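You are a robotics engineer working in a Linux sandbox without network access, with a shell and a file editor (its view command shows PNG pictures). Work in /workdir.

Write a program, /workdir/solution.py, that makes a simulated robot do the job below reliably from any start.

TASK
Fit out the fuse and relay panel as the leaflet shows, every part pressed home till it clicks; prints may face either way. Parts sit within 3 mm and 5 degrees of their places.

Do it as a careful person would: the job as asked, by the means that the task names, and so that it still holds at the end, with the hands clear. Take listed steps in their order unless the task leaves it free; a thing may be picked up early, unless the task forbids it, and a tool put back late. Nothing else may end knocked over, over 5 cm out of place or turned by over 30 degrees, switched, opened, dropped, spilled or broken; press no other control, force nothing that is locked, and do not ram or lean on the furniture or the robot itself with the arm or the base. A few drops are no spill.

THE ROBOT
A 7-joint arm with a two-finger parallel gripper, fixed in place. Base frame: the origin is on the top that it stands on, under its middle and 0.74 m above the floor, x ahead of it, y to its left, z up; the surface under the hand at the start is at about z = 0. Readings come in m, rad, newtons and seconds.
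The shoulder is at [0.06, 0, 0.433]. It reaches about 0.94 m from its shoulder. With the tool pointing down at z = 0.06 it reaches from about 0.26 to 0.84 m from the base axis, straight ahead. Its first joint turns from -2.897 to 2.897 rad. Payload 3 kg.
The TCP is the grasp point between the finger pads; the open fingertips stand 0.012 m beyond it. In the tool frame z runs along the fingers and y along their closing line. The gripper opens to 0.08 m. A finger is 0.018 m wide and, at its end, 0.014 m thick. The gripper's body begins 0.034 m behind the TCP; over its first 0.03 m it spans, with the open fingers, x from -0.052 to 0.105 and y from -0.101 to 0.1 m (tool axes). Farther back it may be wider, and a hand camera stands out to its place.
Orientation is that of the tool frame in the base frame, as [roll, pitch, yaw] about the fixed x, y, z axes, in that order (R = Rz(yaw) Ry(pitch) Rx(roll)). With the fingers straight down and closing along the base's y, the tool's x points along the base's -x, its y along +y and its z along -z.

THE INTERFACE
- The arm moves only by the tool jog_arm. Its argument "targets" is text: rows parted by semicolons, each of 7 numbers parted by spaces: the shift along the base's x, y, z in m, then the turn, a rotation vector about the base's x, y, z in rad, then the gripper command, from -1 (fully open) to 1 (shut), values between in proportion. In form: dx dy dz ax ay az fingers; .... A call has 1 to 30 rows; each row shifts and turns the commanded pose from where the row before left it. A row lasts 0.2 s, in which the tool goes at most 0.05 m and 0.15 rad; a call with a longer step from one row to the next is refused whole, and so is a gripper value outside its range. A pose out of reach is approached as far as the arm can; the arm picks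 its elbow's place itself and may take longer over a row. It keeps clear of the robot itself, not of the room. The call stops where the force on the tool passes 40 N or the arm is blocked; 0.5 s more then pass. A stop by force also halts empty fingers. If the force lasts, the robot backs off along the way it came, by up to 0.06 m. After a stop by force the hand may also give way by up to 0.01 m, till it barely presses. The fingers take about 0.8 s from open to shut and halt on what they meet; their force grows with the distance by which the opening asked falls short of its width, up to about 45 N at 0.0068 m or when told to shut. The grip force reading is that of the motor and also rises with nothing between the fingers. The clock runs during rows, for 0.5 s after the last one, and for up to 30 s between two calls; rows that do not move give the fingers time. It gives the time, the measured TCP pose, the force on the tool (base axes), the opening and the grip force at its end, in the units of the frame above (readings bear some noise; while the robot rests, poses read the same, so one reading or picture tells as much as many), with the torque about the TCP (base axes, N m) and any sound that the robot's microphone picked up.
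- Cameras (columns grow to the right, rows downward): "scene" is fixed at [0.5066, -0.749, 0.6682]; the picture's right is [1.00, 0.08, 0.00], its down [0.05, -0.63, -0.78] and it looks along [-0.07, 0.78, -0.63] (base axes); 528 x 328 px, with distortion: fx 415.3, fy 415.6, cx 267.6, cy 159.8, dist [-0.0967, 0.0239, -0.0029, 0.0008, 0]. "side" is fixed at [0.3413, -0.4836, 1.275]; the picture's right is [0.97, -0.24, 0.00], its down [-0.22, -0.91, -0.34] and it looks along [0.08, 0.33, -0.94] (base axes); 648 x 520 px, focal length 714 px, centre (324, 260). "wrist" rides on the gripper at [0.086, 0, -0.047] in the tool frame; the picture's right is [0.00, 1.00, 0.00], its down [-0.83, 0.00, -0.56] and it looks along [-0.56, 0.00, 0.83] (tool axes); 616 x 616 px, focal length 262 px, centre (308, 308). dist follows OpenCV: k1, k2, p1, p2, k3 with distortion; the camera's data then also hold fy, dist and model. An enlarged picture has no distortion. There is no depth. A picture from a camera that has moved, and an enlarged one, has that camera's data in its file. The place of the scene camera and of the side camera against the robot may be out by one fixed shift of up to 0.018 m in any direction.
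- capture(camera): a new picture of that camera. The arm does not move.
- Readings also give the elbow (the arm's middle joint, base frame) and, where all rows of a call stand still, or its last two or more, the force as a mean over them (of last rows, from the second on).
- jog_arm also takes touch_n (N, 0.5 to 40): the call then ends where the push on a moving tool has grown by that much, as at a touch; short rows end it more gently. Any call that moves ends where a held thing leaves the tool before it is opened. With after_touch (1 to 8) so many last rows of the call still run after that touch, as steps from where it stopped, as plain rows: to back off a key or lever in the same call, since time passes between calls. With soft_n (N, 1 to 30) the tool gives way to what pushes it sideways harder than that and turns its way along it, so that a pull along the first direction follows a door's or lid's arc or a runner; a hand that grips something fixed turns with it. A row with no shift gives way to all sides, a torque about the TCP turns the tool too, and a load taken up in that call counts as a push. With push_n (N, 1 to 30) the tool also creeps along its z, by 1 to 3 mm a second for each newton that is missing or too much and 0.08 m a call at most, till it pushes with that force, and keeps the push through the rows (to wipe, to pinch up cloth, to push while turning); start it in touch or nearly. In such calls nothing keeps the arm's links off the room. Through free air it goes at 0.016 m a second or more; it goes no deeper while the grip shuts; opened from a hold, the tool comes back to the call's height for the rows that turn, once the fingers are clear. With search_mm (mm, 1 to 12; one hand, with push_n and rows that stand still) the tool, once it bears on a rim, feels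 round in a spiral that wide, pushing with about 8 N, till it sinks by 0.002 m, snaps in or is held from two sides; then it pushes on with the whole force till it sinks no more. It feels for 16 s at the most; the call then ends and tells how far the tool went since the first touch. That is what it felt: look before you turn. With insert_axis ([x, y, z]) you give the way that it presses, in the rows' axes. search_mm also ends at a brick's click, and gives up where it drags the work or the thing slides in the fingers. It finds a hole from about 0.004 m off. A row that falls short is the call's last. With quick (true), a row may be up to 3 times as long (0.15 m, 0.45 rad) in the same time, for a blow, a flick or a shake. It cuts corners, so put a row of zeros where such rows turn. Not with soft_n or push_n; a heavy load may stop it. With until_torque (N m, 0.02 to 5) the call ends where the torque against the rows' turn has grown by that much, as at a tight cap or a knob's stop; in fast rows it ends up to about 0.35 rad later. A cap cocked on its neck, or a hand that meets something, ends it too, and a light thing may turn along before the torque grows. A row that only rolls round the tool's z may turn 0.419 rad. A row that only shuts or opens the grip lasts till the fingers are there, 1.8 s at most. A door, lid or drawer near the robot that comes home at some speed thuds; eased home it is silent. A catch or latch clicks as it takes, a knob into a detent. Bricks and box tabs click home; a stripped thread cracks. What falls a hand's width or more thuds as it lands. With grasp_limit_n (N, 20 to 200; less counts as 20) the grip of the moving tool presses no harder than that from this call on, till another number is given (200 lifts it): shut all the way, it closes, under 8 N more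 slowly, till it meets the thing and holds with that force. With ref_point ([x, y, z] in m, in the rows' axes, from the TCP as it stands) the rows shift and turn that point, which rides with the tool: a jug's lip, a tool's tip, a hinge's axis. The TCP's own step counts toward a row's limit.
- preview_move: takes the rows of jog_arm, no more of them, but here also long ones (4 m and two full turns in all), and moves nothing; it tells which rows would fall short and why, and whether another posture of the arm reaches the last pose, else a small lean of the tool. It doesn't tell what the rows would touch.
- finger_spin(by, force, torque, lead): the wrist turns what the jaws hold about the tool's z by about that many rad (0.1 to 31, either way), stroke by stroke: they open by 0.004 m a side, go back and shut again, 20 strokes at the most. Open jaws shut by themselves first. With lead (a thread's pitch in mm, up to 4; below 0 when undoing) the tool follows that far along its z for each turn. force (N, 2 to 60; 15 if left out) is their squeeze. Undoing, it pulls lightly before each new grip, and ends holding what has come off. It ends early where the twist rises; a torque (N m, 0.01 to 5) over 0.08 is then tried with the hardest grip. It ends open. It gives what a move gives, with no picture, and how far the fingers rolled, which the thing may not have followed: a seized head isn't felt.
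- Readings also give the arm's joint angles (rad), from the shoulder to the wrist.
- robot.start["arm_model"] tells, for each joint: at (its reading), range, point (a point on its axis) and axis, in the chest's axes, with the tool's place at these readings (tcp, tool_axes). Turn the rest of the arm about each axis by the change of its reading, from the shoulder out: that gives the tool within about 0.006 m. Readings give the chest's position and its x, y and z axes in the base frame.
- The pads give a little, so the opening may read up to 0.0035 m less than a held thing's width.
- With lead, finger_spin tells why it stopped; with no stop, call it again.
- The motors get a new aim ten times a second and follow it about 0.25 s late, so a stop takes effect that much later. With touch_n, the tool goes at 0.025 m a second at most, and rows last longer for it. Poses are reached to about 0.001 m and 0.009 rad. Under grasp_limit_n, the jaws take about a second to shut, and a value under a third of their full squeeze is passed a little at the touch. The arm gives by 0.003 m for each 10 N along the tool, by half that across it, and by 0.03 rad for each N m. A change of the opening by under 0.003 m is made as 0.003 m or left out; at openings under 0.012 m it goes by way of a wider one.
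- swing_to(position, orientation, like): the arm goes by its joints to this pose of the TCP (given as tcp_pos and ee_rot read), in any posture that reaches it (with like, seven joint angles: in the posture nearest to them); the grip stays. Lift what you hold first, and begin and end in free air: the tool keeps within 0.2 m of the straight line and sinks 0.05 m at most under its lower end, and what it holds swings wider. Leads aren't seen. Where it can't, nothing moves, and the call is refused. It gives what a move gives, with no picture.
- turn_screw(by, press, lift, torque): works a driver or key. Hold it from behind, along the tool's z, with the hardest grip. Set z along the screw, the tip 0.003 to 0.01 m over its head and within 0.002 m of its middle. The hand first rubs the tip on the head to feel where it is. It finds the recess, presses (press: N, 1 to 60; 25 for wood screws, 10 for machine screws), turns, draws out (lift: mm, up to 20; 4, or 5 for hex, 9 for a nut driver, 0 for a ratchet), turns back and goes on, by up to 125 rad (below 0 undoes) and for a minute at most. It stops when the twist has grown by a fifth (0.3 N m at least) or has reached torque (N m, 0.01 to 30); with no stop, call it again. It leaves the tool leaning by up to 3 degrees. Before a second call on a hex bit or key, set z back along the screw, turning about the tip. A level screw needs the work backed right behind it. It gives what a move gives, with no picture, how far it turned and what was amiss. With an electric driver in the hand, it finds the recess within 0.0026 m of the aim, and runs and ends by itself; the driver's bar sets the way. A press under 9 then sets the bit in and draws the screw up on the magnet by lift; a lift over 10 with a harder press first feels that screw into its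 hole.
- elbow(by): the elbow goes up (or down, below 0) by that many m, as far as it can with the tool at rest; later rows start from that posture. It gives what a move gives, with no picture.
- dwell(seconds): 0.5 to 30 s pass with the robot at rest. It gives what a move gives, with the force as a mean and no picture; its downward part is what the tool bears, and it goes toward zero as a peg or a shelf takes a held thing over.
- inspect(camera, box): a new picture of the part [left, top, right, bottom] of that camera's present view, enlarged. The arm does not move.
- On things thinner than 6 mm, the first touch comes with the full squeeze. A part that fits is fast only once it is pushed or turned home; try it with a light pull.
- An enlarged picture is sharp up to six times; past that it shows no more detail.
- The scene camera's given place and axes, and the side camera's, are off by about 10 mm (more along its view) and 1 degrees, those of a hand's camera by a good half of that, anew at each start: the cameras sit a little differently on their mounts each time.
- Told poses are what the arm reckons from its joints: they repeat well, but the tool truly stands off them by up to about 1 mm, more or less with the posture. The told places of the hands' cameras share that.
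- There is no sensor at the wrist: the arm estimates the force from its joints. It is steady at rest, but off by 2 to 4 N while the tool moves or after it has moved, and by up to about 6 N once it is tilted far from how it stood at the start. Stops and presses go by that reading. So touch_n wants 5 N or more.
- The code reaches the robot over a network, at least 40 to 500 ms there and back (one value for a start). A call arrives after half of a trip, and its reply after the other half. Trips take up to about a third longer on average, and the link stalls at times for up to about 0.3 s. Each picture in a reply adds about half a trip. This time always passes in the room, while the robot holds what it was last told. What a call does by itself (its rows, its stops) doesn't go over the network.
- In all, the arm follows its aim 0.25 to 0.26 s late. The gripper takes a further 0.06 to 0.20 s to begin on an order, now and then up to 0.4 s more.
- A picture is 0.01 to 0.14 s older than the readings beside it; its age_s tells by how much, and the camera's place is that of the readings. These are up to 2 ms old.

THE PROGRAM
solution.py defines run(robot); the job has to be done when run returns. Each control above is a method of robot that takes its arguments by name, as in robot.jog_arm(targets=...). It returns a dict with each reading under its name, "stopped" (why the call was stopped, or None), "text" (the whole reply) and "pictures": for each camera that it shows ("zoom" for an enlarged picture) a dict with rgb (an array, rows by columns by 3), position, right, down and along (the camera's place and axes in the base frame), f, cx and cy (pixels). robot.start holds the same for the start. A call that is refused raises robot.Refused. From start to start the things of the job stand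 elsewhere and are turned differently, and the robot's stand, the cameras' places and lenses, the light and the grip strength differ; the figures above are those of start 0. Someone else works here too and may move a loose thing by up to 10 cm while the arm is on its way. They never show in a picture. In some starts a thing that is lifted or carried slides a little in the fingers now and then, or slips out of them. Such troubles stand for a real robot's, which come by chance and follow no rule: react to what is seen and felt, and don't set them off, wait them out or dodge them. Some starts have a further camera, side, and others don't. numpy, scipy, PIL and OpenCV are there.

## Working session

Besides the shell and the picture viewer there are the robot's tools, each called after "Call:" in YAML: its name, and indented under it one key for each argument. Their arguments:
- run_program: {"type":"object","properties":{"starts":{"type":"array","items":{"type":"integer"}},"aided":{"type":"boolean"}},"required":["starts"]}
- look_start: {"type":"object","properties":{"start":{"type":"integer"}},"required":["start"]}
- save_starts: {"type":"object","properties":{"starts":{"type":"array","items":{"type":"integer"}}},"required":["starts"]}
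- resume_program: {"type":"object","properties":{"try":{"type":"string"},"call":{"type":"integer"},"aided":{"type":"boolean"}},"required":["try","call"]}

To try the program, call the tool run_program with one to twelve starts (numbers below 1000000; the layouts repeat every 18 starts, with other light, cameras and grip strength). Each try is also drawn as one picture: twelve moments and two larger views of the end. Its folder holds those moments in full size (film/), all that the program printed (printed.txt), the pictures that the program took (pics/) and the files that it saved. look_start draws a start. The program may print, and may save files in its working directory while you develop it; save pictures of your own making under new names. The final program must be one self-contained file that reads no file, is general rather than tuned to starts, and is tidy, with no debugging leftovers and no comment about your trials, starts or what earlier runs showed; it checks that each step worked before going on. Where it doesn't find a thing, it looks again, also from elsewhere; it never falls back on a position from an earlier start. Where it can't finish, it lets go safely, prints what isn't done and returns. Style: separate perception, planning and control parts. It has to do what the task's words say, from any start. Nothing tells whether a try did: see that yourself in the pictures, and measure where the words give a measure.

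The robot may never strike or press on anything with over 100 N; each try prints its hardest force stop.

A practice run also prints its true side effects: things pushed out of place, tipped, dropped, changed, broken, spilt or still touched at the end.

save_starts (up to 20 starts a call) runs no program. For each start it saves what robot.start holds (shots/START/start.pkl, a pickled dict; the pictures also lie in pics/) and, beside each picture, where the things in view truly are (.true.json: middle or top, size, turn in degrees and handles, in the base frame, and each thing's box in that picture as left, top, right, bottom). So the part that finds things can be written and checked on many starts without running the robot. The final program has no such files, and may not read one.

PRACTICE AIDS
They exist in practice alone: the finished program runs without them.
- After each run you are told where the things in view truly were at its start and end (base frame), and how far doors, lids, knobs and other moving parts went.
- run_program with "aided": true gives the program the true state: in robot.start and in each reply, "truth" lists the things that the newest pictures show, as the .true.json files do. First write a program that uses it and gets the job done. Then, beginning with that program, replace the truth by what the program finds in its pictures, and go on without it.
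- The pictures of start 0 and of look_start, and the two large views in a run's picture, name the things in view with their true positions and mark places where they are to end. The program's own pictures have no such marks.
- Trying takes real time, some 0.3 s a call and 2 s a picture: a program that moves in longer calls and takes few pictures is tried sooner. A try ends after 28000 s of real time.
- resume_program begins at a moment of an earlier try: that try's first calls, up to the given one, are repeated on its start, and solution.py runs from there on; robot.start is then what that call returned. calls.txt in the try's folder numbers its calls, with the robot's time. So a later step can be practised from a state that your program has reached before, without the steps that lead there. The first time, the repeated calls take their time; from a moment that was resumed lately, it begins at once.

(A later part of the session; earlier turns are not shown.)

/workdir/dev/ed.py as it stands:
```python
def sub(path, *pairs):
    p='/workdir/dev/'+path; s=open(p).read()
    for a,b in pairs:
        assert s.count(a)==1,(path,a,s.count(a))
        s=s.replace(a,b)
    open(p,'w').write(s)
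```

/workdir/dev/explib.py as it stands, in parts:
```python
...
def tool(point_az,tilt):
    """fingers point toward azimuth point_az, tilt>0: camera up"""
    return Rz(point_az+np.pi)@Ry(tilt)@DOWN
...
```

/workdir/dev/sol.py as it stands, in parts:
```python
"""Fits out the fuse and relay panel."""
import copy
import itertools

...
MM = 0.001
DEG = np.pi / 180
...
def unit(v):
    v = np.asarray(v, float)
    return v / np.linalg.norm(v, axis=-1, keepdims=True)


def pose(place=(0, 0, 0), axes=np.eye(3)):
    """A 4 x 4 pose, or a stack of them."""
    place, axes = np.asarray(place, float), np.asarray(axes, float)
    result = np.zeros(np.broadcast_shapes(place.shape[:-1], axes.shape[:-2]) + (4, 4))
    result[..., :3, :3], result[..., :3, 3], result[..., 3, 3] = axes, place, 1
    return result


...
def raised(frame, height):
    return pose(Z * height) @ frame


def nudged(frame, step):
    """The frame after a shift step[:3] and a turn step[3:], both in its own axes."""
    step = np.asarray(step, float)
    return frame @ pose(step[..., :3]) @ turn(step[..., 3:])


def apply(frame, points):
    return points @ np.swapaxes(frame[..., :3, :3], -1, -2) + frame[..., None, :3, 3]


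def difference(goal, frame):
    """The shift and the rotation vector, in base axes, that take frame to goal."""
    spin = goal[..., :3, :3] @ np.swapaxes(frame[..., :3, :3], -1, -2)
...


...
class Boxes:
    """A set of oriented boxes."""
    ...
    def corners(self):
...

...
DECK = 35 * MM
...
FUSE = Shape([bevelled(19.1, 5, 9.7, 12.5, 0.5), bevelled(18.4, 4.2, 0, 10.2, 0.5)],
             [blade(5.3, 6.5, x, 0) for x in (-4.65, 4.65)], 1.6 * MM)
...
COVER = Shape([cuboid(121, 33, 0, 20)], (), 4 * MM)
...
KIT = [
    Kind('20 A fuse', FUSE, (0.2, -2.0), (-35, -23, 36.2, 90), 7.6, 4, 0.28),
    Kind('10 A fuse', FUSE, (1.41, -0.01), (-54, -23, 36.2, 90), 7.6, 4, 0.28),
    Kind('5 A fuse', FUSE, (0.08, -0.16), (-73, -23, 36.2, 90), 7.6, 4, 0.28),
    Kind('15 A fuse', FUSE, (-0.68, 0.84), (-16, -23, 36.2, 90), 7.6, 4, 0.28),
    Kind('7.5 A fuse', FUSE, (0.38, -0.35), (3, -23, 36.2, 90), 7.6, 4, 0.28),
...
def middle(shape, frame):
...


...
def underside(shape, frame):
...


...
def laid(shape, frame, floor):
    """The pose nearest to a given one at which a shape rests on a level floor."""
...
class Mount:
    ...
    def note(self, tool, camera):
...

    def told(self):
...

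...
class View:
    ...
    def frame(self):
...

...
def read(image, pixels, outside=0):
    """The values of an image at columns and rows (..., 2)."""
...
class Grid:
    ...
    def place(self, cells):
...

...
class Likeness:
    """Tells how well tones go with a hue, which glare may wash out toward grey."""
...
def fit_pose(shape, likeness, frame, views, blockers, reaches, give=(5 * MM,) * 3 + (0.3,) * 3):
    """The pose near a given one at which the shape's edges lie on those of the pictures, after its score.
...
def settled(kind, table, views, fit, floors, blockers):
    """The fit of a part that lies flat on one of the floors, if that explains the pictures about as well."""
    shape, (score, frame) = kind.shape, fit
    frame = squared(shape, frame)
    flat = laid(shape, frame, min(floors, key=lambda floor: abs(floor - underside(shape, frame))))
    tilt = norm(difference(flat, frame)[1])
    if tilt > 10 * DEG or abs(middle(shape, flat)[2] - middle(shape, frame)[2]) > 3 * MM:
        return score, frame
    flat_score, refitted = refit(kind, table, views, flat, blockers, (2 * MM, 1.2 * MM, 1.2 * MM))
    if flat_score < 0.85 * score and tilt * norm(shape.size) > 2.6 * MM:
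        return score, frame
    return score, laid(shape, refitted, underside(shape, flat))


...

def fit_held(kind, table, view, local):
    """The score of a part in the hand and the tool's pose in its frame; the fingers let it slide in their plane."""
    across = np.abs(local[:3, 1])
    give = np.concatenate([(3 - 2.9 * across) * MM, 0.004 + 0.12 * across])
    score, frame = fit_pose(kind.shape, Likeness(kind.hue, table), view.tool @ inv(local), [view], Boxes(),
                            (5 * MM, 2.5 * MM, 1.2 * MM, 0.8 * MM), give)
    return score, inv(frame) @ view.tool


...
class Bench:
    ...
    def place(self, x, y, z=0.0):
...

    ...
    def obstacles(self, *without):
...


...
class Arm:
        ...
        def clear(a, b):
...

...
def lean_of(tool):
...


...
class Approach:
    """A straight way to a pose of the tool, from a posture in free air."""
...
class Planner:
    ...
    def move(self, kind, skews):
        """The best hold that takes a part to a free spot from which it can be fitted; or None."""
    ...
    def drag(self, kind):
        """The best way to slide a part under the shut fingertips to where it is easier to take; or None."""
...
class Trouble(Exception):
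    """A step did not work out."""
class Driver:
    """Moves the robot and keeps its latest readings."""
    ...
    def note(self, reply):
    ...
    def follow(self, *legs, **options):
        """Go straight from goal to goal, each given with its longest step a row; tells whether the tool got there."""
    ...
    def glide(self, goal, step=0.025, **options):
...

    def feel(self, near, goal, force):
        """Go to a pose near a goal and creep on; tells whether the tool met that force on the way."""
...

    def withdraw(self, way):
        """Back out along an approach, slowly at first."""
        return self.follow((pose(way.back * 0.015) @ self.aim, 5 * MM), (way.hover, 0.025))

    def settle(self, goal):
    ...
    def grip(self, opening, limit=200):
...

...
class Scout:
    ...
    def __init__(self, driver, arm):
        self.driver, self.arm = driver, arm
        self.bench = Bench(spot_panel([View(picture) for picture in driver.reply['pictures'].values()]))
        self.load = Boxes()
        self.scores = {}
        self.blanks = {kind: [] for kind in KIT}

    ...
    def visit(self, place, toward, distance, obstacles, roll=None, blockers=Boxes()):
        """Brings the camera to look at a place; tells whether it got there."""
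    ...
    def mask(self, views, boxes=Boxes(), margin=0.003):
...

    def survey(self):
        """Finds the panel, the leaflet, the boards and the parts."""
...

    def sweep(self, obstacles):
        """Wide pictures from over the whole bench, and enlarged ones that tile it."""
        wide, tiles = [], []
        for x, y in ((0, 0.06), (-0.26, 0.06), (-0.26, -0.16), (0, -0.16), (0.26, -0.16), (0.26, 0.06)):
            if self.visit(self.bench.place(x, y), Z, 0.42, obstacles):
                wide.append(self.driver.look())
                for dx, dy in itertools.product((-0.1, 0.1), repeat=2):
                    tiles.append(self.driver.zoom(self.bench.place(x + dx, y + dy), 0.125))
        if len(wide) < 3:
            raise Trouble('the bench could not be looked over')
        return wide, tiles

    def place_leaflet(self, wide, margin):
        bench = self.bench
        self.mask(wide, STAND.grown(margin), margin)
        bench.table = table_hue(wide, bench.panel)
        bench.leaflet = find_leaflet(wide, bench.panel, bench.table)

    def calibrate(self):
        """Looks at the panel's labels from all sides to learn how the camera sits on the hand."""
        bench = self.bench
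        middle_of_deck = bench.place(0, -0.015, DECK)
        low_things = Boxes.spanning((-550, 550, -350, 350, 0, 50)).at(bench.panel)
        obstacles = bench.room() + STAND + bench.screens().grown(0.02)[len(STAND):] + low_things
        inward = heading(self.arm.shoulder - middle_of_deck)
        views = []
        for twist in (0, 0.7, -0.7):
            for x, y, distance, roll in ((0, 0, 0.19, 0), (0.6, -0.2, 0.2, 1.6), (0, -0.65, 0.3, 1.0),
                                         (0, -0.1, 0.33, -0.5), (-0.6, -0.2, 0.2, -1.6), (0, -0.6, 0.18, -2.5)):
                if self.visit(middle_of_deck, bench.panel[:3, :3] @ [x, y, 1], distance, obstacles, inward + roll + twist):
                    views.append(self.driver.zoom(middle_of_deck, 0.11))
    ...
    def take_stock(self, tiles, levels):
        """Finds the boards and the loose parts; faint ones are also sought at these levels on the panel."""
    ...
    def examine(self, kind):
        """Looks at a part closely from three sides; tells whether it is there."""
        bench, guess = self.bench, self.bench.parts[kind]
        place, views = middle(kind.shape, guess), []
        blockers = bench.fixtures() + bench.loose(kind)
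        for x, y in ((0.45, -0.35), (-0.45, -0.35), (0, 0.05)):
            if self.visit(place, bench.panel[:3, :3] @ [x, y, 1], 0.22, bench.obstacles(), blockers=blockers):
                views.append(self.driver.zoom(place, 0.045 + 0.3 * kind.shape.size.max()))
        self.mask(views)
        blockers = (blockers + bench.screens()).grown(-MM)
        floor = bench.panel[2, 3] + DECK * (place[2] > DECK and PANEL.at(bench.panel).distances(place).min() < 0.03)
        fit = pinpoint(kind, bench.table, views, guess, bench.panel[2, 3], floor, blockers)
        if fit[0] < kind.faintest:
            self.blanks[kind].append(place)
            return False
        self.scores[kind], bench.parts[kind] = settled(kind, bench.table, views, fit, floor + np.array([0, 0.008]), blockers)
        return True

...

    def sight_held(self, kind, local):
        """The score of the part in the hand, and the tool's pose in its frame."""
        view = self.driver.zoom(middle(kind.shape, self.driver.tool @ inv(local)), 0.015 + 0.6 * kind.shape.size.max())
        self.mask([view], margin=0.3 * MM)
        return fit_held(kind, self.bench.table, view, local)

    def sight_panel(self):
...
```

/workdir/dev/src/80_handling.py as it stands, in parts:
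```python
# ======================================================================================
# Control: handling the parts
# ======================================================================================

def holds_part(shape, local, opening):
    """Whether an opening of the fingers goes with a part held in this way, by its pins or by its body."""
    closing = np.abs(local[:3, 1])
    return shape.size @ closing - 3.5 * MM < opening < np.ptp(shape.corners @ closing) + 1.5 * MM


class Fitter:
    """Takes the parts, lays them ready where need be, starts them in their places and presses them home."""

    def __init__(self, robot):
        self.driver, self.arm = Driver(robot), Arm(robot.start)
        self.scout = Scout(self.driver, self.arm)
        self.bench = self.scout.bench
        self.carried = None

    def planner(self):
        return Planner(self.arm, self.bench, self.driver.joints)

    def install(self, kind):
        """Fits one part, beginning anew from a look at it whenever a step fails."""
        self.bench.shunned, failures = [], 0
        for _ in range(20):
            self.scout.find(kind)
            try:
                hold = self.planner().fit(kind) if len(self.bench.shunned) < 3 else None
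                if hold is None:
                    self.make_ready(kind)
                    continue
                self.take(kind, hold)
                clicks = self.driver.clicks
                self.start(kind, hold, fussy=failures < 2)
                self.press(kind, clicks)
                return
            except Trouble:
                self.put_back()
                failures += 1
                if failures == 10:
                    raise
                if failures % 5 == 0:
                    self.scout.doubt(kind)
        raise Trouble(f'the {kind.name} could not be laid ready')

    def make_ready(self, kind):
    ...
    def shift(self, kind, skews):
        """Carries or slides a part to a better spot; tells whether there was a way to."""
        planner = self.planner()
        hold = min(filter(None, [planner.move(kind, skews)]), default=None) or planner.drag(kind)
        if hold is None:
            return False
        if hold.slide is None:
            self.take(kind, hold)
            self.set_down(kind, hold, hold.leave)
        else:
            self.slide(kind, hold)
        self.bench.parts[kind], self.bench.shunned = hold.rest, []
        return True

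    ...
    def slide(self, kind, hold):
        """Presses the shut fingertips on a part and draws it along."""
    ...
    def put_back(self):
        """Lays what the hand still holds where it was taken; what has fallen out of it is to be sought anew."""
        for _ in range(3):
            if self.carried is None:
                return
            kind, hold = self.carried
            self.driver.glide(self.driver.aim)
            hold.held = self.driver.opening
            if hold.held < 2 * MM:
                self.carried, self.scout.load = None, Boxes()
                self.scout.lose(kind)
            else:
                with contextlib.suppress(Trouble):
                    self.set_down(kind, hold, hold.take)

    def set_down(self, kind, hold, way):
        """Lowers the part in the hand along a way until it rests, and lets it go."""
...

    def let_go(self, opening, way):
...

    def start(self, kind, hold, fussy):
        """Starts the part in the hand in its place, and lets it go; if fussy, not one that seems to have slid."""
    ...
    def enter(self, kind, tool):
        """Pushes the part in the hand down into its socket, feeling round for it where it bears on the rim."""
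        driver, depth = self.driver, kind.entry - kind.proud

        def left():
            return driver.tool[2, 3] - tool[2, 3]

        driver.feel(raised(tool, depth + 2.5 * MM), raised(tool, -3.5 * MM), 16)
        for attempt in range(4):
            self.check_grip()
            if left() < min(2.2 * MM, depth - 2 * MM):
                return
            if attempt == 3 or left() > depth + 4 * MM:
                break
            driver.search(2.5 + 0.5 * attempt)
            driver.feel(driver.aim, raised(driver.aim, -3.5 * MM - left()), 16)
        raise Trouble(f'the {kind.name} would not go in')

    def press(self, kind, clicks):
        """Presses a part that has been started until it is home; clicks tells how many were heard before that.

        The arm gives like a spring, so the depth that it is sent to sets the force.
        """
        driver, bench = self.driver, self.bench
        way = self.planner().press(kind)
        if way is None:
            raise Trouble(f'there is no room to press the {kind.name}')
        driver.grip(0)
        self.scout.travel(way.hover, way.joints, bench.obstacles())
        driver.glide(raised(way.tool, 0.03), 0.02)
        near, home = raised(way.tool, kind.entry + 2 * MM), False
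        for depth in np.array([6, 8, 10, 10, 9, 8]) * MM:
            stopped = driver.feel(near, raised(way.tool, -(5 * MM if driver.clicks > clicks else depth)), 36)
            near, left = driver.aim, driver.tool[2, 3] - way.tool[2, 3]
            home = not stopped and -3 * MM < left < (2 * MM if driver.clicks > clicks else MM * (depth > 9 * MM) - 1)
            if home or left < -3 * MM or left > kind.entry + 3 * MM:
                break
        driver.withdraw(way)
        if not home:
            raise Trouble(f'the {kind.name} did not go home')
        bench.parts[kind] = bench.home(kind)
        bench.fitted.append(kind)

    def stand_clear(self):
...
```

```bash
cd /workdir/dev && python3 - <<'E'
from ed import sub
sub('src/80_handling.py',
('''                if failures % 5 == 0:
                    self.scout.doubt(kind)
''','''                if failures % 5 == 0:
                    self.bench.shunned = []
                    self.scout.doubt(kind)
'''),
('''        planner = self.planner()
        hold = min(filter(None, [planner.move(kind, skews)]), default=None) or planner.drag(kind)
''','''        planner = self.planner()
        if len(self.bench.shunned) < 2:
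            hold = planner.move(kind, skews) or planner.drag(kind)
        else:
            hold = planner.drag(kind) or planner.move(kind, skews)
'''),
('''        """Lays what the hand still holds where it was taken; what has fallen out of it is to be sought anew."""
        for _ in range(3):
            if self.carried is None:
                return
            kind, hold = self.carried
            self.driver.glide(self.driver.aim)
            hold.held = self.driver.opening
            if hold.held < 2 * MM:
                self.carried, self.scout.load = None, Boxes()
                self.scout.lose(kind)
            else:
                with contextlib.suppress(Trouble):
                    self.set_down(kind, hold, hold.take)
''','''        """Lays what the hand still holds where it was taken, or else right below."""
        driver = self.driver
        for attempt in range(4):
            if self.carried is None:
                return
            kind, hold = self.carried
            driver.glide(driver.aim)
            hold.held = driver.opening
            if hold.held < 2 * MM:
                self.carried, self.scout.load = None, Boxes()
            elif attempt < 3:
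                with contextlib.suppress(Trouble):
                    self.set_down(kind, hold, hold.take)
            else:
                below = Approach(raised(driver.aim, -driver.aim[2, 3]), driver.aim, driver.joints, 0)
                driver.glide(below.tool, 5 * MM, touch_n=6)
                self.let_go(hold.opening, below)
'''),
('''            if left() < min(2.2 * MM, depth - 2 * MM):
''','''            if left() < (min(2.2 * MM, depth - 1.8 * MM) if attempt else 1.3 * MM):
'''),
('''        for depth in np.array([6, 8, 10, 10, 9, 8]) * MM:
            stopped = driver.feel(near, raised(way.tool, -(5 * MM if driver.clicks > clicks else depth)), 36)
            near, left = driver.aim, driver.tool[2, 3] - way.tool[2, 3]
            home = not stopped and -3 * MM < left < (2 * MM if driver.clicks > clicks else MM * (depth > 9 * MM) - 1)
            if home or left < -3 * MM or left > kind.entry + 3 * MM:
                break
''','''        for depth in (6, 8, 10, 10, 10):
            stopped = driver.feel(near, raised(way.tool, -MM * (5 if driver.clicks > clicks else depth)), 36)
            near, left = driver.aim, driver.tool[2, 3] - way.tool[2, 3]
            seated = left < 2 * MM if driver.clicks > clicks else depth == 10 and left < 0.8 * MM
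            home = seated and not stopped and left > -3 * MM
            if home or left < -3 * MM:
                break
'''))
sub('src/00_head.py',("import copy\n","import contextlib\nimport copy\n"))
sub('src/70_driver.py',
('''        """Back out along an approach, slowly at first."""
        return self.follow((pose(way.back * 0.015) @ self.aim, 5 * MM), (way.hover, 0.025))
''','''        """Back out along an approach, slowly at first; go on after a stop."""
        for _ in range(2):
            if self.follow((pose(way.back * 0.015) @ self.aim, 5 * MM), (way.hover, 0.025)):
                return

    def search(self, millimetres):
        """Bear down lightly and feel round in a spiral until the tool sinks."""
        self.note(self.robot.jog_arm(targets=f'0 0 0 0 0 0 {self.command}', push_n=10, search_mm=millimetres,
                                     insert_axis=[0, 0, -1]))
        self.aim = self.tool
'''))
sub('src/75_looking.py',
('''    def sweep(self, obstacles):
''','''    def sweep(self, obstacles, toward=Z):
'''),
("if self.visit(self.bench.place(x, y), Z, 0.42, obstacles):","if self.visit(self.bench.place(x, y), toward, 0.42, obstacles):"),
('''        for _ in range(3):
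            if kind in self.bench.parts and self.examine(kind):
                return
            self.driver.grip(0.08)
            self.take_stock(self.sweep(self.bench.obstacles())[1], (0, DECK))
        if kind not in self.bench.parts or not self.examine(kind):
            raise Trouble(f'the {kind.name} was not found')
''','''        bench = self.bench
        front, outward = -bench.panel[:3, 1], unit(bench.place(0, 0) * [1, 1, 0])
        for attempt, slant in enumerate((0 * Z, 0 * Z, 0.35 * front, 0.35 * outward, 0 * Z)):
            if kind in bench.parts and self.examine(kind):
                return
            if attempt == 3:
                self.blanks[kind].clear()
            self.driver.grip(0.08)
            self.take_stock(self.sweep(bench.obstacles(), Z + slant)[1], (0, DECK))
        if kind not in bench.parts or not self.examine(kind):
            raise Trouble(f'the {kind.name} was not found')

    def doubt(self, kind):
        """Takes what has passed for a part to be something else, so that it is sought anew."""
        if kind in self.bench.parts:
            self.blanks[kind].append(middle(kind.shape, self.bench.parts.pop(kind)))
'''),
('''    def sight_held(self, kind, local):
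        """The score of the part in the hand, and the tool's pose in its frame."""
        view = self.driver.zoom(middle(kind.shape, self.driver.tool @ inv(local)), 0.015 + 0.6 * kind.shape.size.max())
        self.mask([view], margin=0.3 * MM)
        return fit_held(kind, self.bench.table, view, local)
''','''    def has_slid(self, kind, local):
        """Whether the part in the hand is seen to sit otherwise than it was taken."""
        size = kind.shape.size.max()
        view = self.driver.zoom(middle(kind.shape, self.driver.tool @ inv(local)), 0.015 + 0.6 * size)
        self.mask([view], margin=0.3 * MM)
        shift, spin = slide_in_hand(kind, self.bench.table, view, local)
        return abs(shift[2]) > 1.2 * MM + 0.04 * size or norm(spin) > 16 * DEG
'''),
("        self.scores = {}\n",""),
("        self.scores[kind], bench.parts[kind] = settled(","        bench.parts[kind] = settled("))
sub('src/36_survey.py',
('''    """The fit of a part that lies flat on one of the floors, if that explains the pictures about as well."""''',
 '''    """The pose of a fitted part: flat on one of the floors, if that explains the pictures about as well."""'''),
('''> 3 * MM:
        return score, frame
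''','''> 3 * MM:
        return frame
'''),
('''        return score, frame
    return score, laid(shape, refitted, underside(shape, flat))''','''        return frame
    return laid(shape, refitted, underside(shape, flat))'''),
('''def fit_held(kind, table, view, local):
    """The score of a part in the hand and the tool's pose in its frame; the fingers let it slide in their plane."""
    across = np.abs(local[:3, 1])
''','''def slide_in_hand(kind, table, view, local):
    """How far a part has shifted and turned between the fingers, in its own axes."""
    across, centre = np.abs(local[:3, 1]), pose(kind.shape.middle)
'''),
('''    score, frame = fit_pose(kind.shape, Likeness(kind.hue, table), view.tool @ inv(local), [view], Boxes(),
                            (5 * MM, 2.5 * MM, 1.2 * MM, 0.8 * MM), give)
    return score, inv(frame) @ view.tool''','''    _, frame = fit_pose(kind.shape, Likeness(kind.hue, table), view.tool @ inv(local), [view], Boxes(),
                        (5 * MM, 2.5 * MM, 1.2 * MM, 0.8 * MM), give)
    return difference(local @ inv(view.tool) @ frame @ centre, centre)'''))
open('src/90_job.py','w').write('''# ======================================================================================
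# The job
# ======================================================================================

def fit_out(fitter):
    """Works through the leaflet; the cover stays off while a fuse is missing."""
    fitter.scout.survey()
    for kind in KIT:
        if kind.shape is COVER and any(other.shape is FUSE and other not in fitter.bench.fitted for other in KIT):
            continue
        try:
            fitter.install(kind)
        except (Trouble, ValueError) as trouble:
            print(f'The {kind.name} is left out: {trouble}.')
            fitter.stand_clear()


def run(robot):
    fitter = Fitter(robot)
    try:
        fit_out(fitter)
    except (Trouble, ValueError, robot.Refused) as trouble:
        print(f'The work had to stop: {trouble}.')
    fitter.stand_clear()
    missing = [kind.name for kind in KIT if kind not in fitter.bench.fitted]
    print('Not fitted: ' + ', '.join(missing) + '.' if missing else 'Every part is pressed home.')
''')
E
cat > tail.py <<'E'
import pickle, time, os, resource
LOG = open('log.txt', 'w'); T0 = time.time()
np.set_printoptions(suppress=True, linewidth=200, precision=4)
cv2.setNumThreads(1)
def log(*a): print('[%4.0f %4.0f]' % (time.time() - T0, time.process_time()), *a, file=LOG, flush=True)
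def pack(v):
    return dict(rgb=cv2.imencode('.png', v.rgb)[1], told=v.told, focal=v.focal, centre=v.centre, tool=v.tool, opening=v.opening)
import traceback
NAMES = dict(zip([k.name for k in KIT], ['twenty amp fuse','ten amp fuse','five amp fuse','fifteen amp fuse','seven and a half amp fuse','thirty amp fuse','fuse cover','starter relay','lamp relay','flasher unit','ignition unit','diode block','test port bung']))
TRUTH = {}
CALLS = open('calls2.txt', 'w')
class Spy:
    def __init__(s, robot): s.robot = robot; s.n = 0; s.start = robot.start; s.Refused = robot.Refused
    def __getattr__(s, name):
        f = getattr(s.robot, name)
        def call(**k):
            s.n += 1
            try: r = f(**k)
            except s.Refused as e:
                log('#%d REFUSED' % s.n, name, e); raise
            for t in r.get('truth') or []: TRUTH[t['name']] = t
            if 'tcp_pos' in r:
                kk = {a: (b.split(';')[0] + ' x%d' % (b.count(';') + 1) if a == 'targets' else b) for a, b in k.items() if a not in ('like', 'position', 'orientation')}
                extra = [l for l in r['text'].splitlines() if l.split(':')[0] not in ('t', 'tcp_pos', 'ee_rot', 'ft_force', 'ft_torque', 'grip_width', 'finger_force', 'joint angles', 'elbow', 'chest position', 'chest axes') and not l.startswith(('joints allow', 'stops so far'))]
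                print(s.n, r['t'], name, kk, r['tcp_pos'], r['ee_rot'], 'F', r['ft_force'], 'w', r['grip_width'], r['finger_force'], extra, file=CALLS, flush=True)
                odd = [l for l in extra if 'changed by as much as was asked' not in l and not l.startswith(('mean', 'heard: snap'))]
                if odd and name in ('jog_arm', 'swing_to'): log('#%d' % s.n, name, [l[:110] for l in odd])
            return r
        return call
def mm(v): return (np.asarray(v) * 1000).round(1)
def vec(F): return np.concatenate([mm(F[:3, 3]), np.degrees(Rotation.from_matrix(F[:3, :3]).as_rotvec()).round(1)])
def centre(shape, F): return apply(F, ((shape.corners.min(0) + shape.corners.max(0)) / 2)[None])[0]
def versus(kind, F):
    t = TRUTH.get(NAMES[kind.name])
    return '' if t is None else 'err %s tilt %.0f/%s' % (mm(centre(kind.shape, F) - t['centre']), np.degrees(np.arccos(np.clip(F[2, 2], -1, 1))), t.get('tilt'))
def wrap(cls, name, after=None, before=None):
    f = getattr(cls, name)
    def g(s, *a, **k):
        if before: before(s, *a, **k)
        try: r = f(s, *a, **k)
        except Trouble as e:
            if not hasattr(e, 'seen'): log('#%d  %s TROUBLE' % (SPY.n, name), e)
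            e.seen = 1; raise
        except Exception:
            log('#%d  %s CRASH' % (SPY.n, name), traceback.format_exc()[-700:]); raise
        if after: after(s, r, *a, **k)
        return r
    setattr(cls, name, g)
_zoom = Driver.zoom
RECENT = []
def zoom(s, *a):
    s.last = _zoom(s, *a); RECENT.append(pack(s.last)); del RECENT[:-24]; return s.last
Driver.zoom = zoom
def keep(tag, s, kind, F, count=1):
    pickle.dump(dict(tag=tag, kind=kind and kind.name, F=F, view=RECENT[-1], views=RECENT[-count:], error=s.driver.mount.error, table=s.bench.table, truth=kind and TRUTH.get(NAMES[kind.name])), open('shot_%03d_%s.pkl' % (SPY.n, tag), 'wb'))
LAST = {}
def spy_fn(name):
    f = globals()[name]
    def g(*a, **k):
        LAST[name + '_args'] = a; LAST[name] = f(*a, **k); return LAST[name]
    globals()[name] = g
for _n in ('pinpoint', 'slide_in_hand', 'refit'): spy_fn(_n)
wrap(Scout, 'travel'); wrap(Scout, 'find'); wrap(Scout, 'survey', lambda s, r: log('#%d surveyed' % SPY.n, vec(s.driver.mount.error)))
def stock(s, r, *a):
    log('#%d stock' % SPY.n, len(s.bench.boards), 'missing', [k.name for k in KIT if k not in s.bench.parts], 'off', [k.name for k, F in s.bench.parts.items() if NAMES[k.name] in TRUTH and norm(centre(k.shape, F) - TRUTH[NAMES[k.name]]['centre']) > 0.012])
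    keep('stock', s, None, None, len(a[0])); state(s)
wrap(Scout, 'take_stock', stock)
def examined(s, r, k):
    log('#%d examine' % SPY.n, k.name, r, '%.2f' % LAST['pinpoint'][0], mm(middle(k.shape, inv(s.bench.panel) @ s.bench.parts[k])), s.bench.parts[k][2, :3].round(2), versus(k, s.bench.parts[k]))
    keep('examine', s, k, (LAST['pinpoint_args'][3], s.bench.parts[k]), len(LAST['pinpoint_args'][2]))
wrap(Scout, 'examine', examined)
wrap(Scout, 'sight', lambda s, r, k: log('#%d  sight %.2f' % (SPY.n, LAST['refit'][0]), mm(middle(k.shape, r @ s.bench.parts[k]) - middle(k.shape, s.bench.parts[k])), vec(r)[5]))
wrap(Scout, 'sight_panel', lambda s, r: log('#%d  panel' % SPY.n, vec(inv(s.bench.panel @ pose(Z * DECK)) @ r @ s.bench.panel @ pose(Z * DECK))))
wrap(Scout, 'has_slid', lambda s, r, k, l: (log('#%d  held' % SPY.n, r, mm(LAST['slide_in_hand'][0]), (LAST['slide_in_hand'][1] / DEG).round(1), versus(k, s.driver.last.tool @ inv(l))), keep('held', s, k, s.driver.last.tool @ inv(l))))
wrap(Fitter, 'reach_down', lambda s, r, k, way: log('#%d  down' % SPY.n, mm(r[2, 3] - way.tool[2, 3]), vec(inv(r) @ s.driver.tool)))
wrap(Fitter, 'come_over')
wrap(Fitter, 'take', lambda s, r, k, h: log('#%d  took %.1f of %.1f' % (SPY.n, h.held * 1000, h.width * 1000)), lambda s, k, h: log('#%d take' % SPY.n, k.name, 'move' if h.rest is not None else 'FIT', 'cost %.1f lean %.0f->%.0f' % (h.cost, lean_of(h.tool) / DEG, lean_of(h.leave.tool) / DEG), 'closing', h.local[:3, 1].round(), mm(h.local[:3, 3])))
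wrap(Fitter, 'slide', lambda s, r, k, h: log('#%d  slid to' % SPY.n, mm(middle(k.shape, inv(s.bench.panel) @ h.rest))), lambda s, k, h: log('#%d slide' % SPY.n, k.name, 'lean %.0f' % (lean_of(h.tool) / DEG), mm(h.slide[-1])))
wrap(Fitter, 'start'); wrap(Fitter, 'set_down', lambda s, r, k, h, w: log('#%d  set down' % SPY.n, '' if h.rest is None or w is h.take else mm(middle(k.shape, inv(s.bench.panel) @ h.rest)))); wrap(Fitter, 'make_ready')
FEELS = []
wrap(Driver, 'feel', lambda s, r, near, goal, force: FEELS.append((r, s.tool, s.force[2], s.clicks)))
wrap(Driver, 'search', lambda s, r, w: FEELS.append(('S', s.tool, s.force[2], s.clicks)))
_enter = Fitter.enter
def enter(s, kind, tool):
    del FEELS[:]; c = s.driver.clicks
    try: _enter(s, kind, tool)
    finally: log('#%d  enter' % SPY.n, *['%s%s F%.0f%s' % ({True: '!', False: '', 'S': 'S'}[r], mm((t[:3, 3] - tool[:3, 3]) @ np.transpose([unit(np.cross(tool[:3, 1], Z)), tool[:3, 1], Z])), f, 'c' * (k - c)) for r, t, f, k in FEELS])
Fitter.enter = enter
_press = Fitter.press
def press(s, kind, c):
    del FEELS[:]
    try: _press(s, kind, c); log('#%d DONE' % SPY.n, kind.name)
    except Trouble as e: log('#%d  press TROUBLE' % SPY.n, e); raise
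    finally: log('#%d  press' % SPY.n, *['%s%.1f F%.0f%s' % ('!' * r, 1000 * (t[2, 3] - 0.012 - (s.bench.home(kind)[2, 3] + kind.shape.corners[:, 2].max())), f, 'c' * (k - c)) for r, t, f, k in FEELS])
Fitter.press = press
def state(s):
    b = s.bench
    pickle.dump(dict(n=SPY.n, panel=b.panel, table=b.table, leaflet=b.leaflet, boards=b.boards, parts={k.name: f for k, f in b.parts.items()}, fitted=[k.name for k in b.fitted], error=s.driver.mount.error, told=s.driver.mount.told(), joints=s.driver.joints, start={k: v for k, v in SPY.start.items() if k != 'pictures'}), open('state_%03d.pkl' % SPY.n, 'wb'))
wrap(Fitter, 'planner', None, state)
_run = run
def run(robot):
    global SPY
    SPY = Spy(robot)
    try: _run(SPY)
    except Exception: log(traceback.format_exc()[-900:])
    log('end', SPY.n, resource.getrusage(0).ru_maxrss)
E
cat tail.py > exp_hard.py; cat >> exp_hard.py <<'E'
def fit_out(fitter):
    fitter.scout.survey()
    b = fitter.bench
    cases = {(400, 330): '20', (552, 156): '20', (550, -29): '15', (450, 279): '30', (516, -48): 'fuse', (500, 330): '20', (480, 296): '10', (350, 279): '30'}
    name = cases[min(cases, key=lambda c: norm(b.panel[:2, 3] / MM - c))]
    kind = [k for k in KIT if k.name.split()[0] == name][0]
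    fitter.install(kind)
E
python3 build.py exp_hard.py; python3 -c "import ast;ast.parse(open('/workdir/solution.py').read())"; python3 -m pyflakes sol.py 2>&1 | head; grep -n "blurred" src/*.py; free -m
```

```text
python3.13: No module named pyflakes
src/30_view.py:37:        self.blurred = {}
src/30_view.py:72:        if octave not in self.blurred:
src/30_view.py:73:            self.blurred[octave] = np.dstack([cv2.GaussianBlur(self.rgb, (0, 0), 2 ** (octave / 2)),
src/30_view.py:75:        values = read(self.blurred[octave], pixels)
src/30_view.py:86:        self.blurred = {}
               total        used        free      shared  buff/cache   available
Mem:            3984         367        3610          13         235        3617
Swap:              0           0           0
```

Call:
run_program:
  starts: [1,4,5,6,7,17]
  aided: true

```text
start 1: the program ran to its end; ended at 163 s after 116 calls; force stops 0; side effects: none; picture: runs/023_start1/film.png
truly, at the start (base frame, m): five amp fuse middle [0.084, 0.334, 0.01], turned 122.0 degrees; ten amp fuse middle [0.174, 0.435, 0.002], turned 30.0 degrees; twenty amp fuse middle [0.128, 0.295, 0.01], turned -25.0 degrees; fifteen amp fuse middle [0.091, 0.453, 0.002], turned 32.0 degrees; seven and a half amp fuse middle [0.242, 0.116, 0.002], turned -99.0 degrees; thirty amp fuse middle [0.406, 0.179, 0.002], turned 153.0 degrees; starter relay middle [0.59, 0.304, 0.012], turned 34.0 degrees; lamp relay middle [0.278, 0.399, 0.01], turned 128.0 degrees; flasher unit middle [0.606, 0.405, 0.013], turned 173.0 degrees; ignition unit middle [0.525, 0.416, 0.011], turned 162.0 degrees; diode block middle [0.53, 0.344, 0.007], turned -17.0 degrees; test port bung middle [0.657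, 0.328, 0.009], turned 48.0 degrees; fuse cover middle [0.391, 0.448, 0.01], turned -133.0 degrees; freeze spray can middle [-0.1, 0.66, 0.103], turned 8.0 degrees; fuse parts board middle [0.16, 0.3, 0.009], turned 0.0 degrees; leaflet middle [0.403, 0.617, 0.133], turned 0.0 degrees
truly, at the end (base frame, m): five amp fuse middle [0.084, 0.334, 0.01], turned 122.0 degrees; ten amp fuse middle [0.174, 0.435, 0.002], turned 30.0 degrees; twenty amp fuse middle [0.365, 0.307, 0.04], turned -180.0 degrees; fifteen amp fuse middle [0.091, 0.453, 0.002], turned 32.0 degrees; seven and a half amp fuse middle [0.242, 0.116, 0.002], turned -99.0 degrees; thirty amp fuse middle [0.406, 0.179, 0.002], turned 153.0 degrees; starter relay middle [0.59, 0.304, 0.012], turned 34.0 degrees; lamp relay middle [0.278, 0.399, 0.01], turned 128.0 degrees; flasher unit middle [0.606, 0.405, 0.013], turned 173.0 degrees; ignition unit middle [0.525, 0.416, 0.011], turned 162.0 degrees; diode block middle [0.53, 0.344, 0.007], turned -17.0 degrees; test port bung middle [0.657, 0.328, 0.009], turned 48.0 degrees; fuse cover middle [0.391, 0.448, 0.01], turned -133.0 degrees; fuse parts board middle [0.16, 0.3, 0.009], turned 0.0 degrees; leaflet middle [0.403, 0.617, 0.133], turned 0.0 degrees; relay parts board middle [0.601, 0.21, 0.01], turned 22.0 degrees
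Not fitted: 10 A fuse, 5 A fuse, 15 A fuse, 7.5 A fuse, 30 A fuse, fuse cover, starter relay, lamp relay, flasher unit, ignition unit, diode block, test port bung.

start 4: the program ran to its end; ended at 324 s after 186 calls; force stops 1, the hardest at 40 N; side effects: none; picture: runs/023_start4/film.png
truly, at the start (base frame, m): five amp fuse middle [0.6, 0.18, 0.002], turned -161.0 degrees; ten amp fuse middle [0.797, -0.11, 0.002], turned 39.0 degrees; twenty amp fuse middle [0.653, 0.088, 0.002], turned 167.0 degrees; fifteen amp fuse middle [0.883, 0.108, 0.002], turned 67.0 degrees; seven and a half amp fuse middle [0.725, -0.104, 0.002], turned 52.0 degrees; thirty amp fuse middle [0.726, 0.121, 0.002], turned -127.0 degrees; starter relay middle [0.278, 0.137, 0.01], turned -67.0 degrees; lamp relay middle [0.542, 0.079, 0.01], turned -72.0 degrees; flasher unit middle [0.193, 0.007, 0.013], turned -77.0 degrees; ignition unit middle [0.655, -0.109, 0.016], turned 8.0 degrees; diode block middle [0.555, 0.112, 0.007], turned -14.0 degrees; test port bung middle [0.231, 0.119, 0.009], turned 50.0 degrees; fuse cover middle [0.87, -0.088, 0.016], turned -80.0 degrees; relay parts board middle [0.31, 0.0, 0.01], turned -180.0 degrees
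truly, at the end (base frame, m): five amp fuse middle [0.6, 0.18, 0.002], turned -161.0 degrees; ten amp fuse middle [0.797, -0.11, 0.002], turned 39.0 degrees; twenty amp fuse middle [0.653, 0.088, 0.002], turned 167.0 degrees; fifteen amp fuse middle [0.566, -0.007, 0.04], turned 0.0 degrees; seven and a half amp fuse middle [0.725, -0.104, 0.002], turned 52.0 degrees; thirty amp fuse middle [0.726, 0.121, 0.002], turned -127.0 degrees; starter relay middle [0.278, 0.137, 0.01], turned -67.0 degrees; lamp relay middle [0.542, 0.079, 0.01], turned -72.0 degrees; flasher unit middle [0.193, 0.007, 0.013], turned -77.0 degrees; ignition unit middle [0.655, -0.109, 0.016], turned 8.0 degrees; diode block middle [0.555, 0.112, 0.007], turned -14.0 degrees; test port bung middle [0.231, 0.119, 0.009], turned 50.0 degrees; fuse cover middle [0.87, -0.088, 0.016], turned -80.0 degrees; leaflet middle [0.614, -0.292, 0.133], turned -176.0 degrees; fuse parts board middle [0.79, 0.0, 0.009], turned -180.0 degrees; relay parts board middle [0.31, 0.0, 0.01], turned -180.0 degrees
Not fitted: 20 A fuse, 10 A fuse, 5 A fuse, 7.5 A fuse, 30 A fuse, fuse cover, starter relay, lamp relay, flasher unit, ignition unit, diode block, test port bung.

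start 5: the program ran to its end; ended at 152 s after 110 calls; force stops 0; side effects: none; picture: runs/023_start5/film.png
truly, at the start (base frame, m): five amp fuse middle [0.417, 0.107, 0.002], turned -93.0 degrees; ten amp fuse middle [0.353, 0.153, 0.002], turned 63.0 degrees; twenty amp fuse middle [0.286, 0.344, 0.002], turned -125.0 degrees; fifteen amp fuse middle [0.211, 0.356, 0.002], turned -163.0 degrees; seven and a half amp fuse middle [0.341, 0.207, 0.01], turned -125.0 degrees; thirty amp fuse middle [0.152, 0.121, 0.002], turned 180.0 degrees; starter relay middle [0.586, 0.24, 0.012], turned 63.0 degrees; lamp relay middle [0.552, 0.365, 0.01], turned -145.0 degrees; flasher unit middle [0.604, 0.133, 0.013], turned 2.0 degrees; ignition unit middle [0.439, 0.149, 0.011], turned -172.0 degrees; diode block middle [0.776, 0.423, 0.007], turned 153.0 degrees; test port bung middle [0.672, 0.356, 0.009], turned -112.0 degrees; fuse cover middle [0.351, 0.022, 0.01], turned 23.0 degrees
truly, at the end (base frame, m): five amp fuse middle [0.417, 0.107, 0.002], turned -93.0 degrees; ten amp fuse middle [0.353, 0.153, 0.002], turned 63.0 degrees; twenty amp fuse middle [0.286, 0.344, 0.002], turned -125.0 degrees; fifteen amp fuse middle [0.211, 0.356, 0.002], turned -163.0 degrees; seven and a half amp fuse middle [0.341, 0.207, 0.01], turned -125.0 degrees; thirty amp fuse middle [0.472, 0.256, 0.04], turned 0.0 degrees; starter relay middle [0.586, 0.24, 0.012], turned 63.0 degrees; lamp relay middle [0.552, 0.365, 0.01], turned -145.0 degrees; flasher unit middle [0.604, 0.133, 0.013], turned 2.0 degrees; ignition unit middle [0.439, 0.149, 0.011], turned -172.0 degrees; diode block middle [0.776, 0.423, 0.007], turned 153.0 degrees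; test port bung middle [0.672, 0.356, 0.009], turned -112.0 degrees; fuse cover middle [0.351, 0.022, 0.01], turned 23.0 degrees; relay parts board middle [0.69, 0.25, 0.01], turned 0.0 degrees; leaflet middle [0.323, 0.516, 0.133], turned -5.0 degrees; fuse parts board middle [0.21, 0.25, 0.009], turned 0.0 degrees
Not fitted: 20 A fuse, 10 A fuse, 5 A fuse, 15 A fuse, 7.5 A fuse, fuse cover, starter relay, lamp relay, flasher unit, ignition unit, diode block, test port bung.

start 6: the program ran to its end; ended at 261 s after 166 calls; force stops 0; side effects: none; picture: runs/023_start6/film.png
truly, at the start (base frame, m): five amp fuse middle [0.346, 0.255, 0.002], turned 12.0 degrees; ten amp fuse middle [0.3, -0.001, 0.002], turned -56.0 degrees; twenty amp fuse middle [0.392, 0.182, 0.002], turned 159.0 degrees; fifteen amp fuse middle [0.488, 0.11, 0.002], turned 7.0 degrees; seven and a half amp fuse middle [0.432, 0.042, 0.006], turned 142.0 degrees; thirty amp fuse middle [0.365, -0.09, 0.002], turned 78.0 degrees; starter relay middle [0.744, -0.341, 0.01], turned -68.0 degrees; lamp relay middle [0.569, -0.188, 0.013], turned 83.0 degrees; flasher unit middle [0.551, -0.254, 0.013], turned -126.0 degrees; ignition unit middle [0.679, -0.078, 0.011], turned -138.0 degrees; diode block middle [0.551, -0.381, 0.007], turned 161.0 degrees; test port bung middle [0.651, -0.391, 0.009], turned 31.0 degrees; fuse cover middle [0.578, 0.004, 0.015], turned 144.0 degrees; leaflet middle [0.632, 0.201, 0.133], turned -47.0 degrees; fuse parts board middle [0.325, 0.099, 0.009], turned -45.0 degrees; relay parts board middle [0.665, -0.24, 0.01], turned -45.0 degrees
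truly, at the end (base frame, m): five amp fuse middle [0.346, 0.255, 0.002], turned 12.0 degrees; ten amp fuse middle [0.3, -0.001, 0.002], turned -56.0 degrees; twenty amp fuse middle [0.392, 0.182, 0.002], turned 159.0 degrees; fifteen amp fuse middle [0.488, 0.11, 0.002], turned 7.0 degrees; seven and a half amp fuse middle [0.432, 0.042, 0.006], turned 142.0 degrees; thirty amp fuse middle [0.365, -0.09, 0.002], turned 78.0 degrees; starter relay middle [0.744, -0.341, 0.01], turned -68.0 degrees; lamp relay middle [0.569, -0.188, 0.013], turned 83.0 degrees; flasher unit middle [0.551, -0.254, 0.013], turned -126.0 degrees; ignition unit middle [0.679, -0.078, 0.011], turned -138.0 degrees; diode block middle [0.551, -0.381, 0.007], turned 161.0 degrees; test port bung middle [0.651, -0.391, 0.009], turned 31.0 degrees; fuse cover middle [0.482, -0.048, 0.044], turned 135.0 degrees; fuse parts board middle [0.325, 0.099, 0.009], turned -45.0 degrees; leaflet middle [0.632, 0.201, 0.133], turned -47.0 degrees; relay parts board middle [0.665, -0.24, 0.01], turned -45.0 degrees
Not fitted: 20 A fuse, 10 A fuse, 5 A fuse, 15 A fuse, 7.5 A fuse, 30 A fuse, starter relay, lamp relay, flasher unit, ignition unit, diode block, test port bung.

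start 7: the program ran to its end; ended at 237 s after 170 calls; force stops 0; side effects: none; picture: runs/023_start7/film.png
truly, at the start (base frame, m): five amp fuse middle [0.526, 0.414, 0.002], turned -141.0 degrees; ten amp fuse middle [0.433, 0.178, 0.002], turned 3.0 degrees; twenty amp fuse middle [0.148, 0.227, 0.002], turned 147.0 degrees; fifteen amp fuse middle [0.382, 0.093, 0.002], turned -152.0 degrees; seven and a half amp fuse middle [0.31, 0.286, 0.01], turned 37.0 degrees; thirty amp fuse middle [0.234, 0.462, 0.002], turned -136.0 degrees; starter relay middle [0.704, 0.115, 0.014], turned -176.0 degrees; lamp relay middle [0.574, 0.415, 0.01], turned -177.0 degrees; flasher unit middle [0.75, 0.419, 0.013], turned 97.0 degrees; ignition unit middle [0.744, 0.343, 0.023], turned -98.0 degrees; diode block middle [0.858, 0.237, 0.013], turned 66.0 degrees; test port bung middle [0.814, 0.364, 0.009], turned -122.0 degrees; fuse cover middle [0.386, 0.467, 0.01], turned 173.0 degrees; fuse parts board middle [0.271, 0.302, 0.009], turned 1.0 degrees; leaflet middle [0.451, 0.618, 0.133], turned 0.0 degrees; freeze spray can middle [0.0, 0.66, 0.103], turned 8.0 degrees
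truly, at the end (base frame, m): five amp fuse middle [0.526, 0.414, 0.002], turned -141.0 degrees; ten amp fuse middle [0.433, 0.178, 0.002], turned 3.0 degrees; twenty amp fuse middle [0.465, 0.308, 0.039], turned 180.0 degrees; fifteen amp fuse middle [0.382, 0.093, 0.002], turned -152.0 degrees; seven and a half amp fuse middle [0.31, 0.286, 0.01], turned 37.0 degrees; thirty amp fuse middle [0.234, 0.462, 0.002], turned -136.0 degrees; starter relay middle [0.704, 0.115, 0.014], turned -176.0 degrees; lamp relay middle [0.574, 0.415, 0.01], turned -177.0 degrees; flasher unit middle [0.75, 0.419, 0.013], turned 97.0 degrees; ignition unit middle [0.744, 0.343, 0.023], turned -98.0 degrees; diode block middle [0.858, 0.237, 0.013], turned 66.0 degrees; test port bung middle [0.814, 0.364, 0.009], turned -122.0 degrees; fuse cover middle [0.386, 0.467, 0.01], turned 173.0 degrees; fuse parts board middle [0.271, 0.302, 0.009], turned 1.0 degrees; leaflet middle [0.451, 0.618, 0.133], turned 0.0 degrees; relay parts board middle [0.762, 0.221, 0.01], turned 31.0 degrees
Not fitted: 10 A fuse, 5 A fuse, 15 A fuse, 7.5 A fuse, 30 A fuse, fuse cover, starter relay, lamp relay, flasher unit, ignition unit, diode block, test port bung.

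start 17: the program ran to its end; ended at 293 s after 180 calls; force stops 0; side effects: none; picture: runs/023_start17/film.png
truly, at the start (base frame, m): five amp fuse middle [0.083, 0.374, 0.002], turned -76.0 degrees; ten amp fuse middle [0.296, 0.171, 0.002], turned -166.0 degrees; twenty amp fuse middle [0.407, 0.4, 0.002], turned 114.0 degrees; fifteen amp fuse middle [0.249, 0.193, 0.002], turned -149.0 degrees; seven and a half amp fuse middle [0.298, 0.198, 0.002], turned 81.0 degrees; thirty amp fuse middle [-0.019, 0.257, 0.002], turned -8.0 degrees; starter relay middle [0.441, 0.202, 0.012], turned -32.0 degrees; lamp relay middle [0.728, 0.264, 0.01], turned -38.0 degrees; flasher unit middle [0.374, 0.175, 0.013], turned -59.0 degrees; ignition unit middle [0.57, 0.117, 0.011], turned -36.0 degrees; diode block middle [0.365, 0.012, 0.007], turned -83.0 degrees; test port bung middle [0.658, 0.142, 0.009], turned -31.0 degrees; fuse cover middle [0.206, 0.375, 0.014], turned 74.0 degrees; leaflet middle [0.368, 0.56, 0.133], turned -1.0 degrees; fuse parts board middle [0.11, 0.25, 0.009], turned 0.0 degrees
truly, at the end (base frame, m): five amp fuse middle [0.083, 0.374, 0.002], turned -76.0 degrees; ten amp fuse middle [0.296, 0.171, 0.002], turned -166.0 degrees; twenty amp fuse middle [0.407, 0.4, 0.002], turned 114.0 degrees; fifteen amp fuse middle [0.249, 0.193, 0.002], turned -149.0 degrees; seven and a half amp fuse middle [0.298, 0.198, 0.002], turned 81.0 degrees; thirty amp fuse middle [0.372, 0.257, 0.04], turned 0.0 degrees; starter relay middle [0.441, 0.202, 0.012], turned -32.0 degrees; lamp relay middle [0.728, 0.264, 0.01], turned -38.0 degrees; flasher unit middle [0.374, 0.175, 0.013], turned -59.0 degrees;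 ignition unit middle [0.57, 0.117, 0.011], turned -36.0 degrees; diode block middle [0.365, 0.012, 0.007], turned -83.0 degrees; test port bung middle [0.658, 0.142, 0.009], turned -31.0 degrees; fuse cover middle [0.206, 0.375, 0.014], turned 74.0 degrees; relay parts board middle [0.59, 0.25, 0.01], turned 0.0 degrees; leaflet middle [0.368, 0.56, 0.133], turned -1.0 degrees; fuse parts board middle [0.11, 0.25, 0.009], turned 0.0 degrees
Not fitted: 20 A fuse, 10 A fuse, 5 A fuse, 15 A fuse, 7.5 A fuse, fuse cover, starter relay, lamp relay, flasher unit, ignition unit, diode block, test port bung.
```

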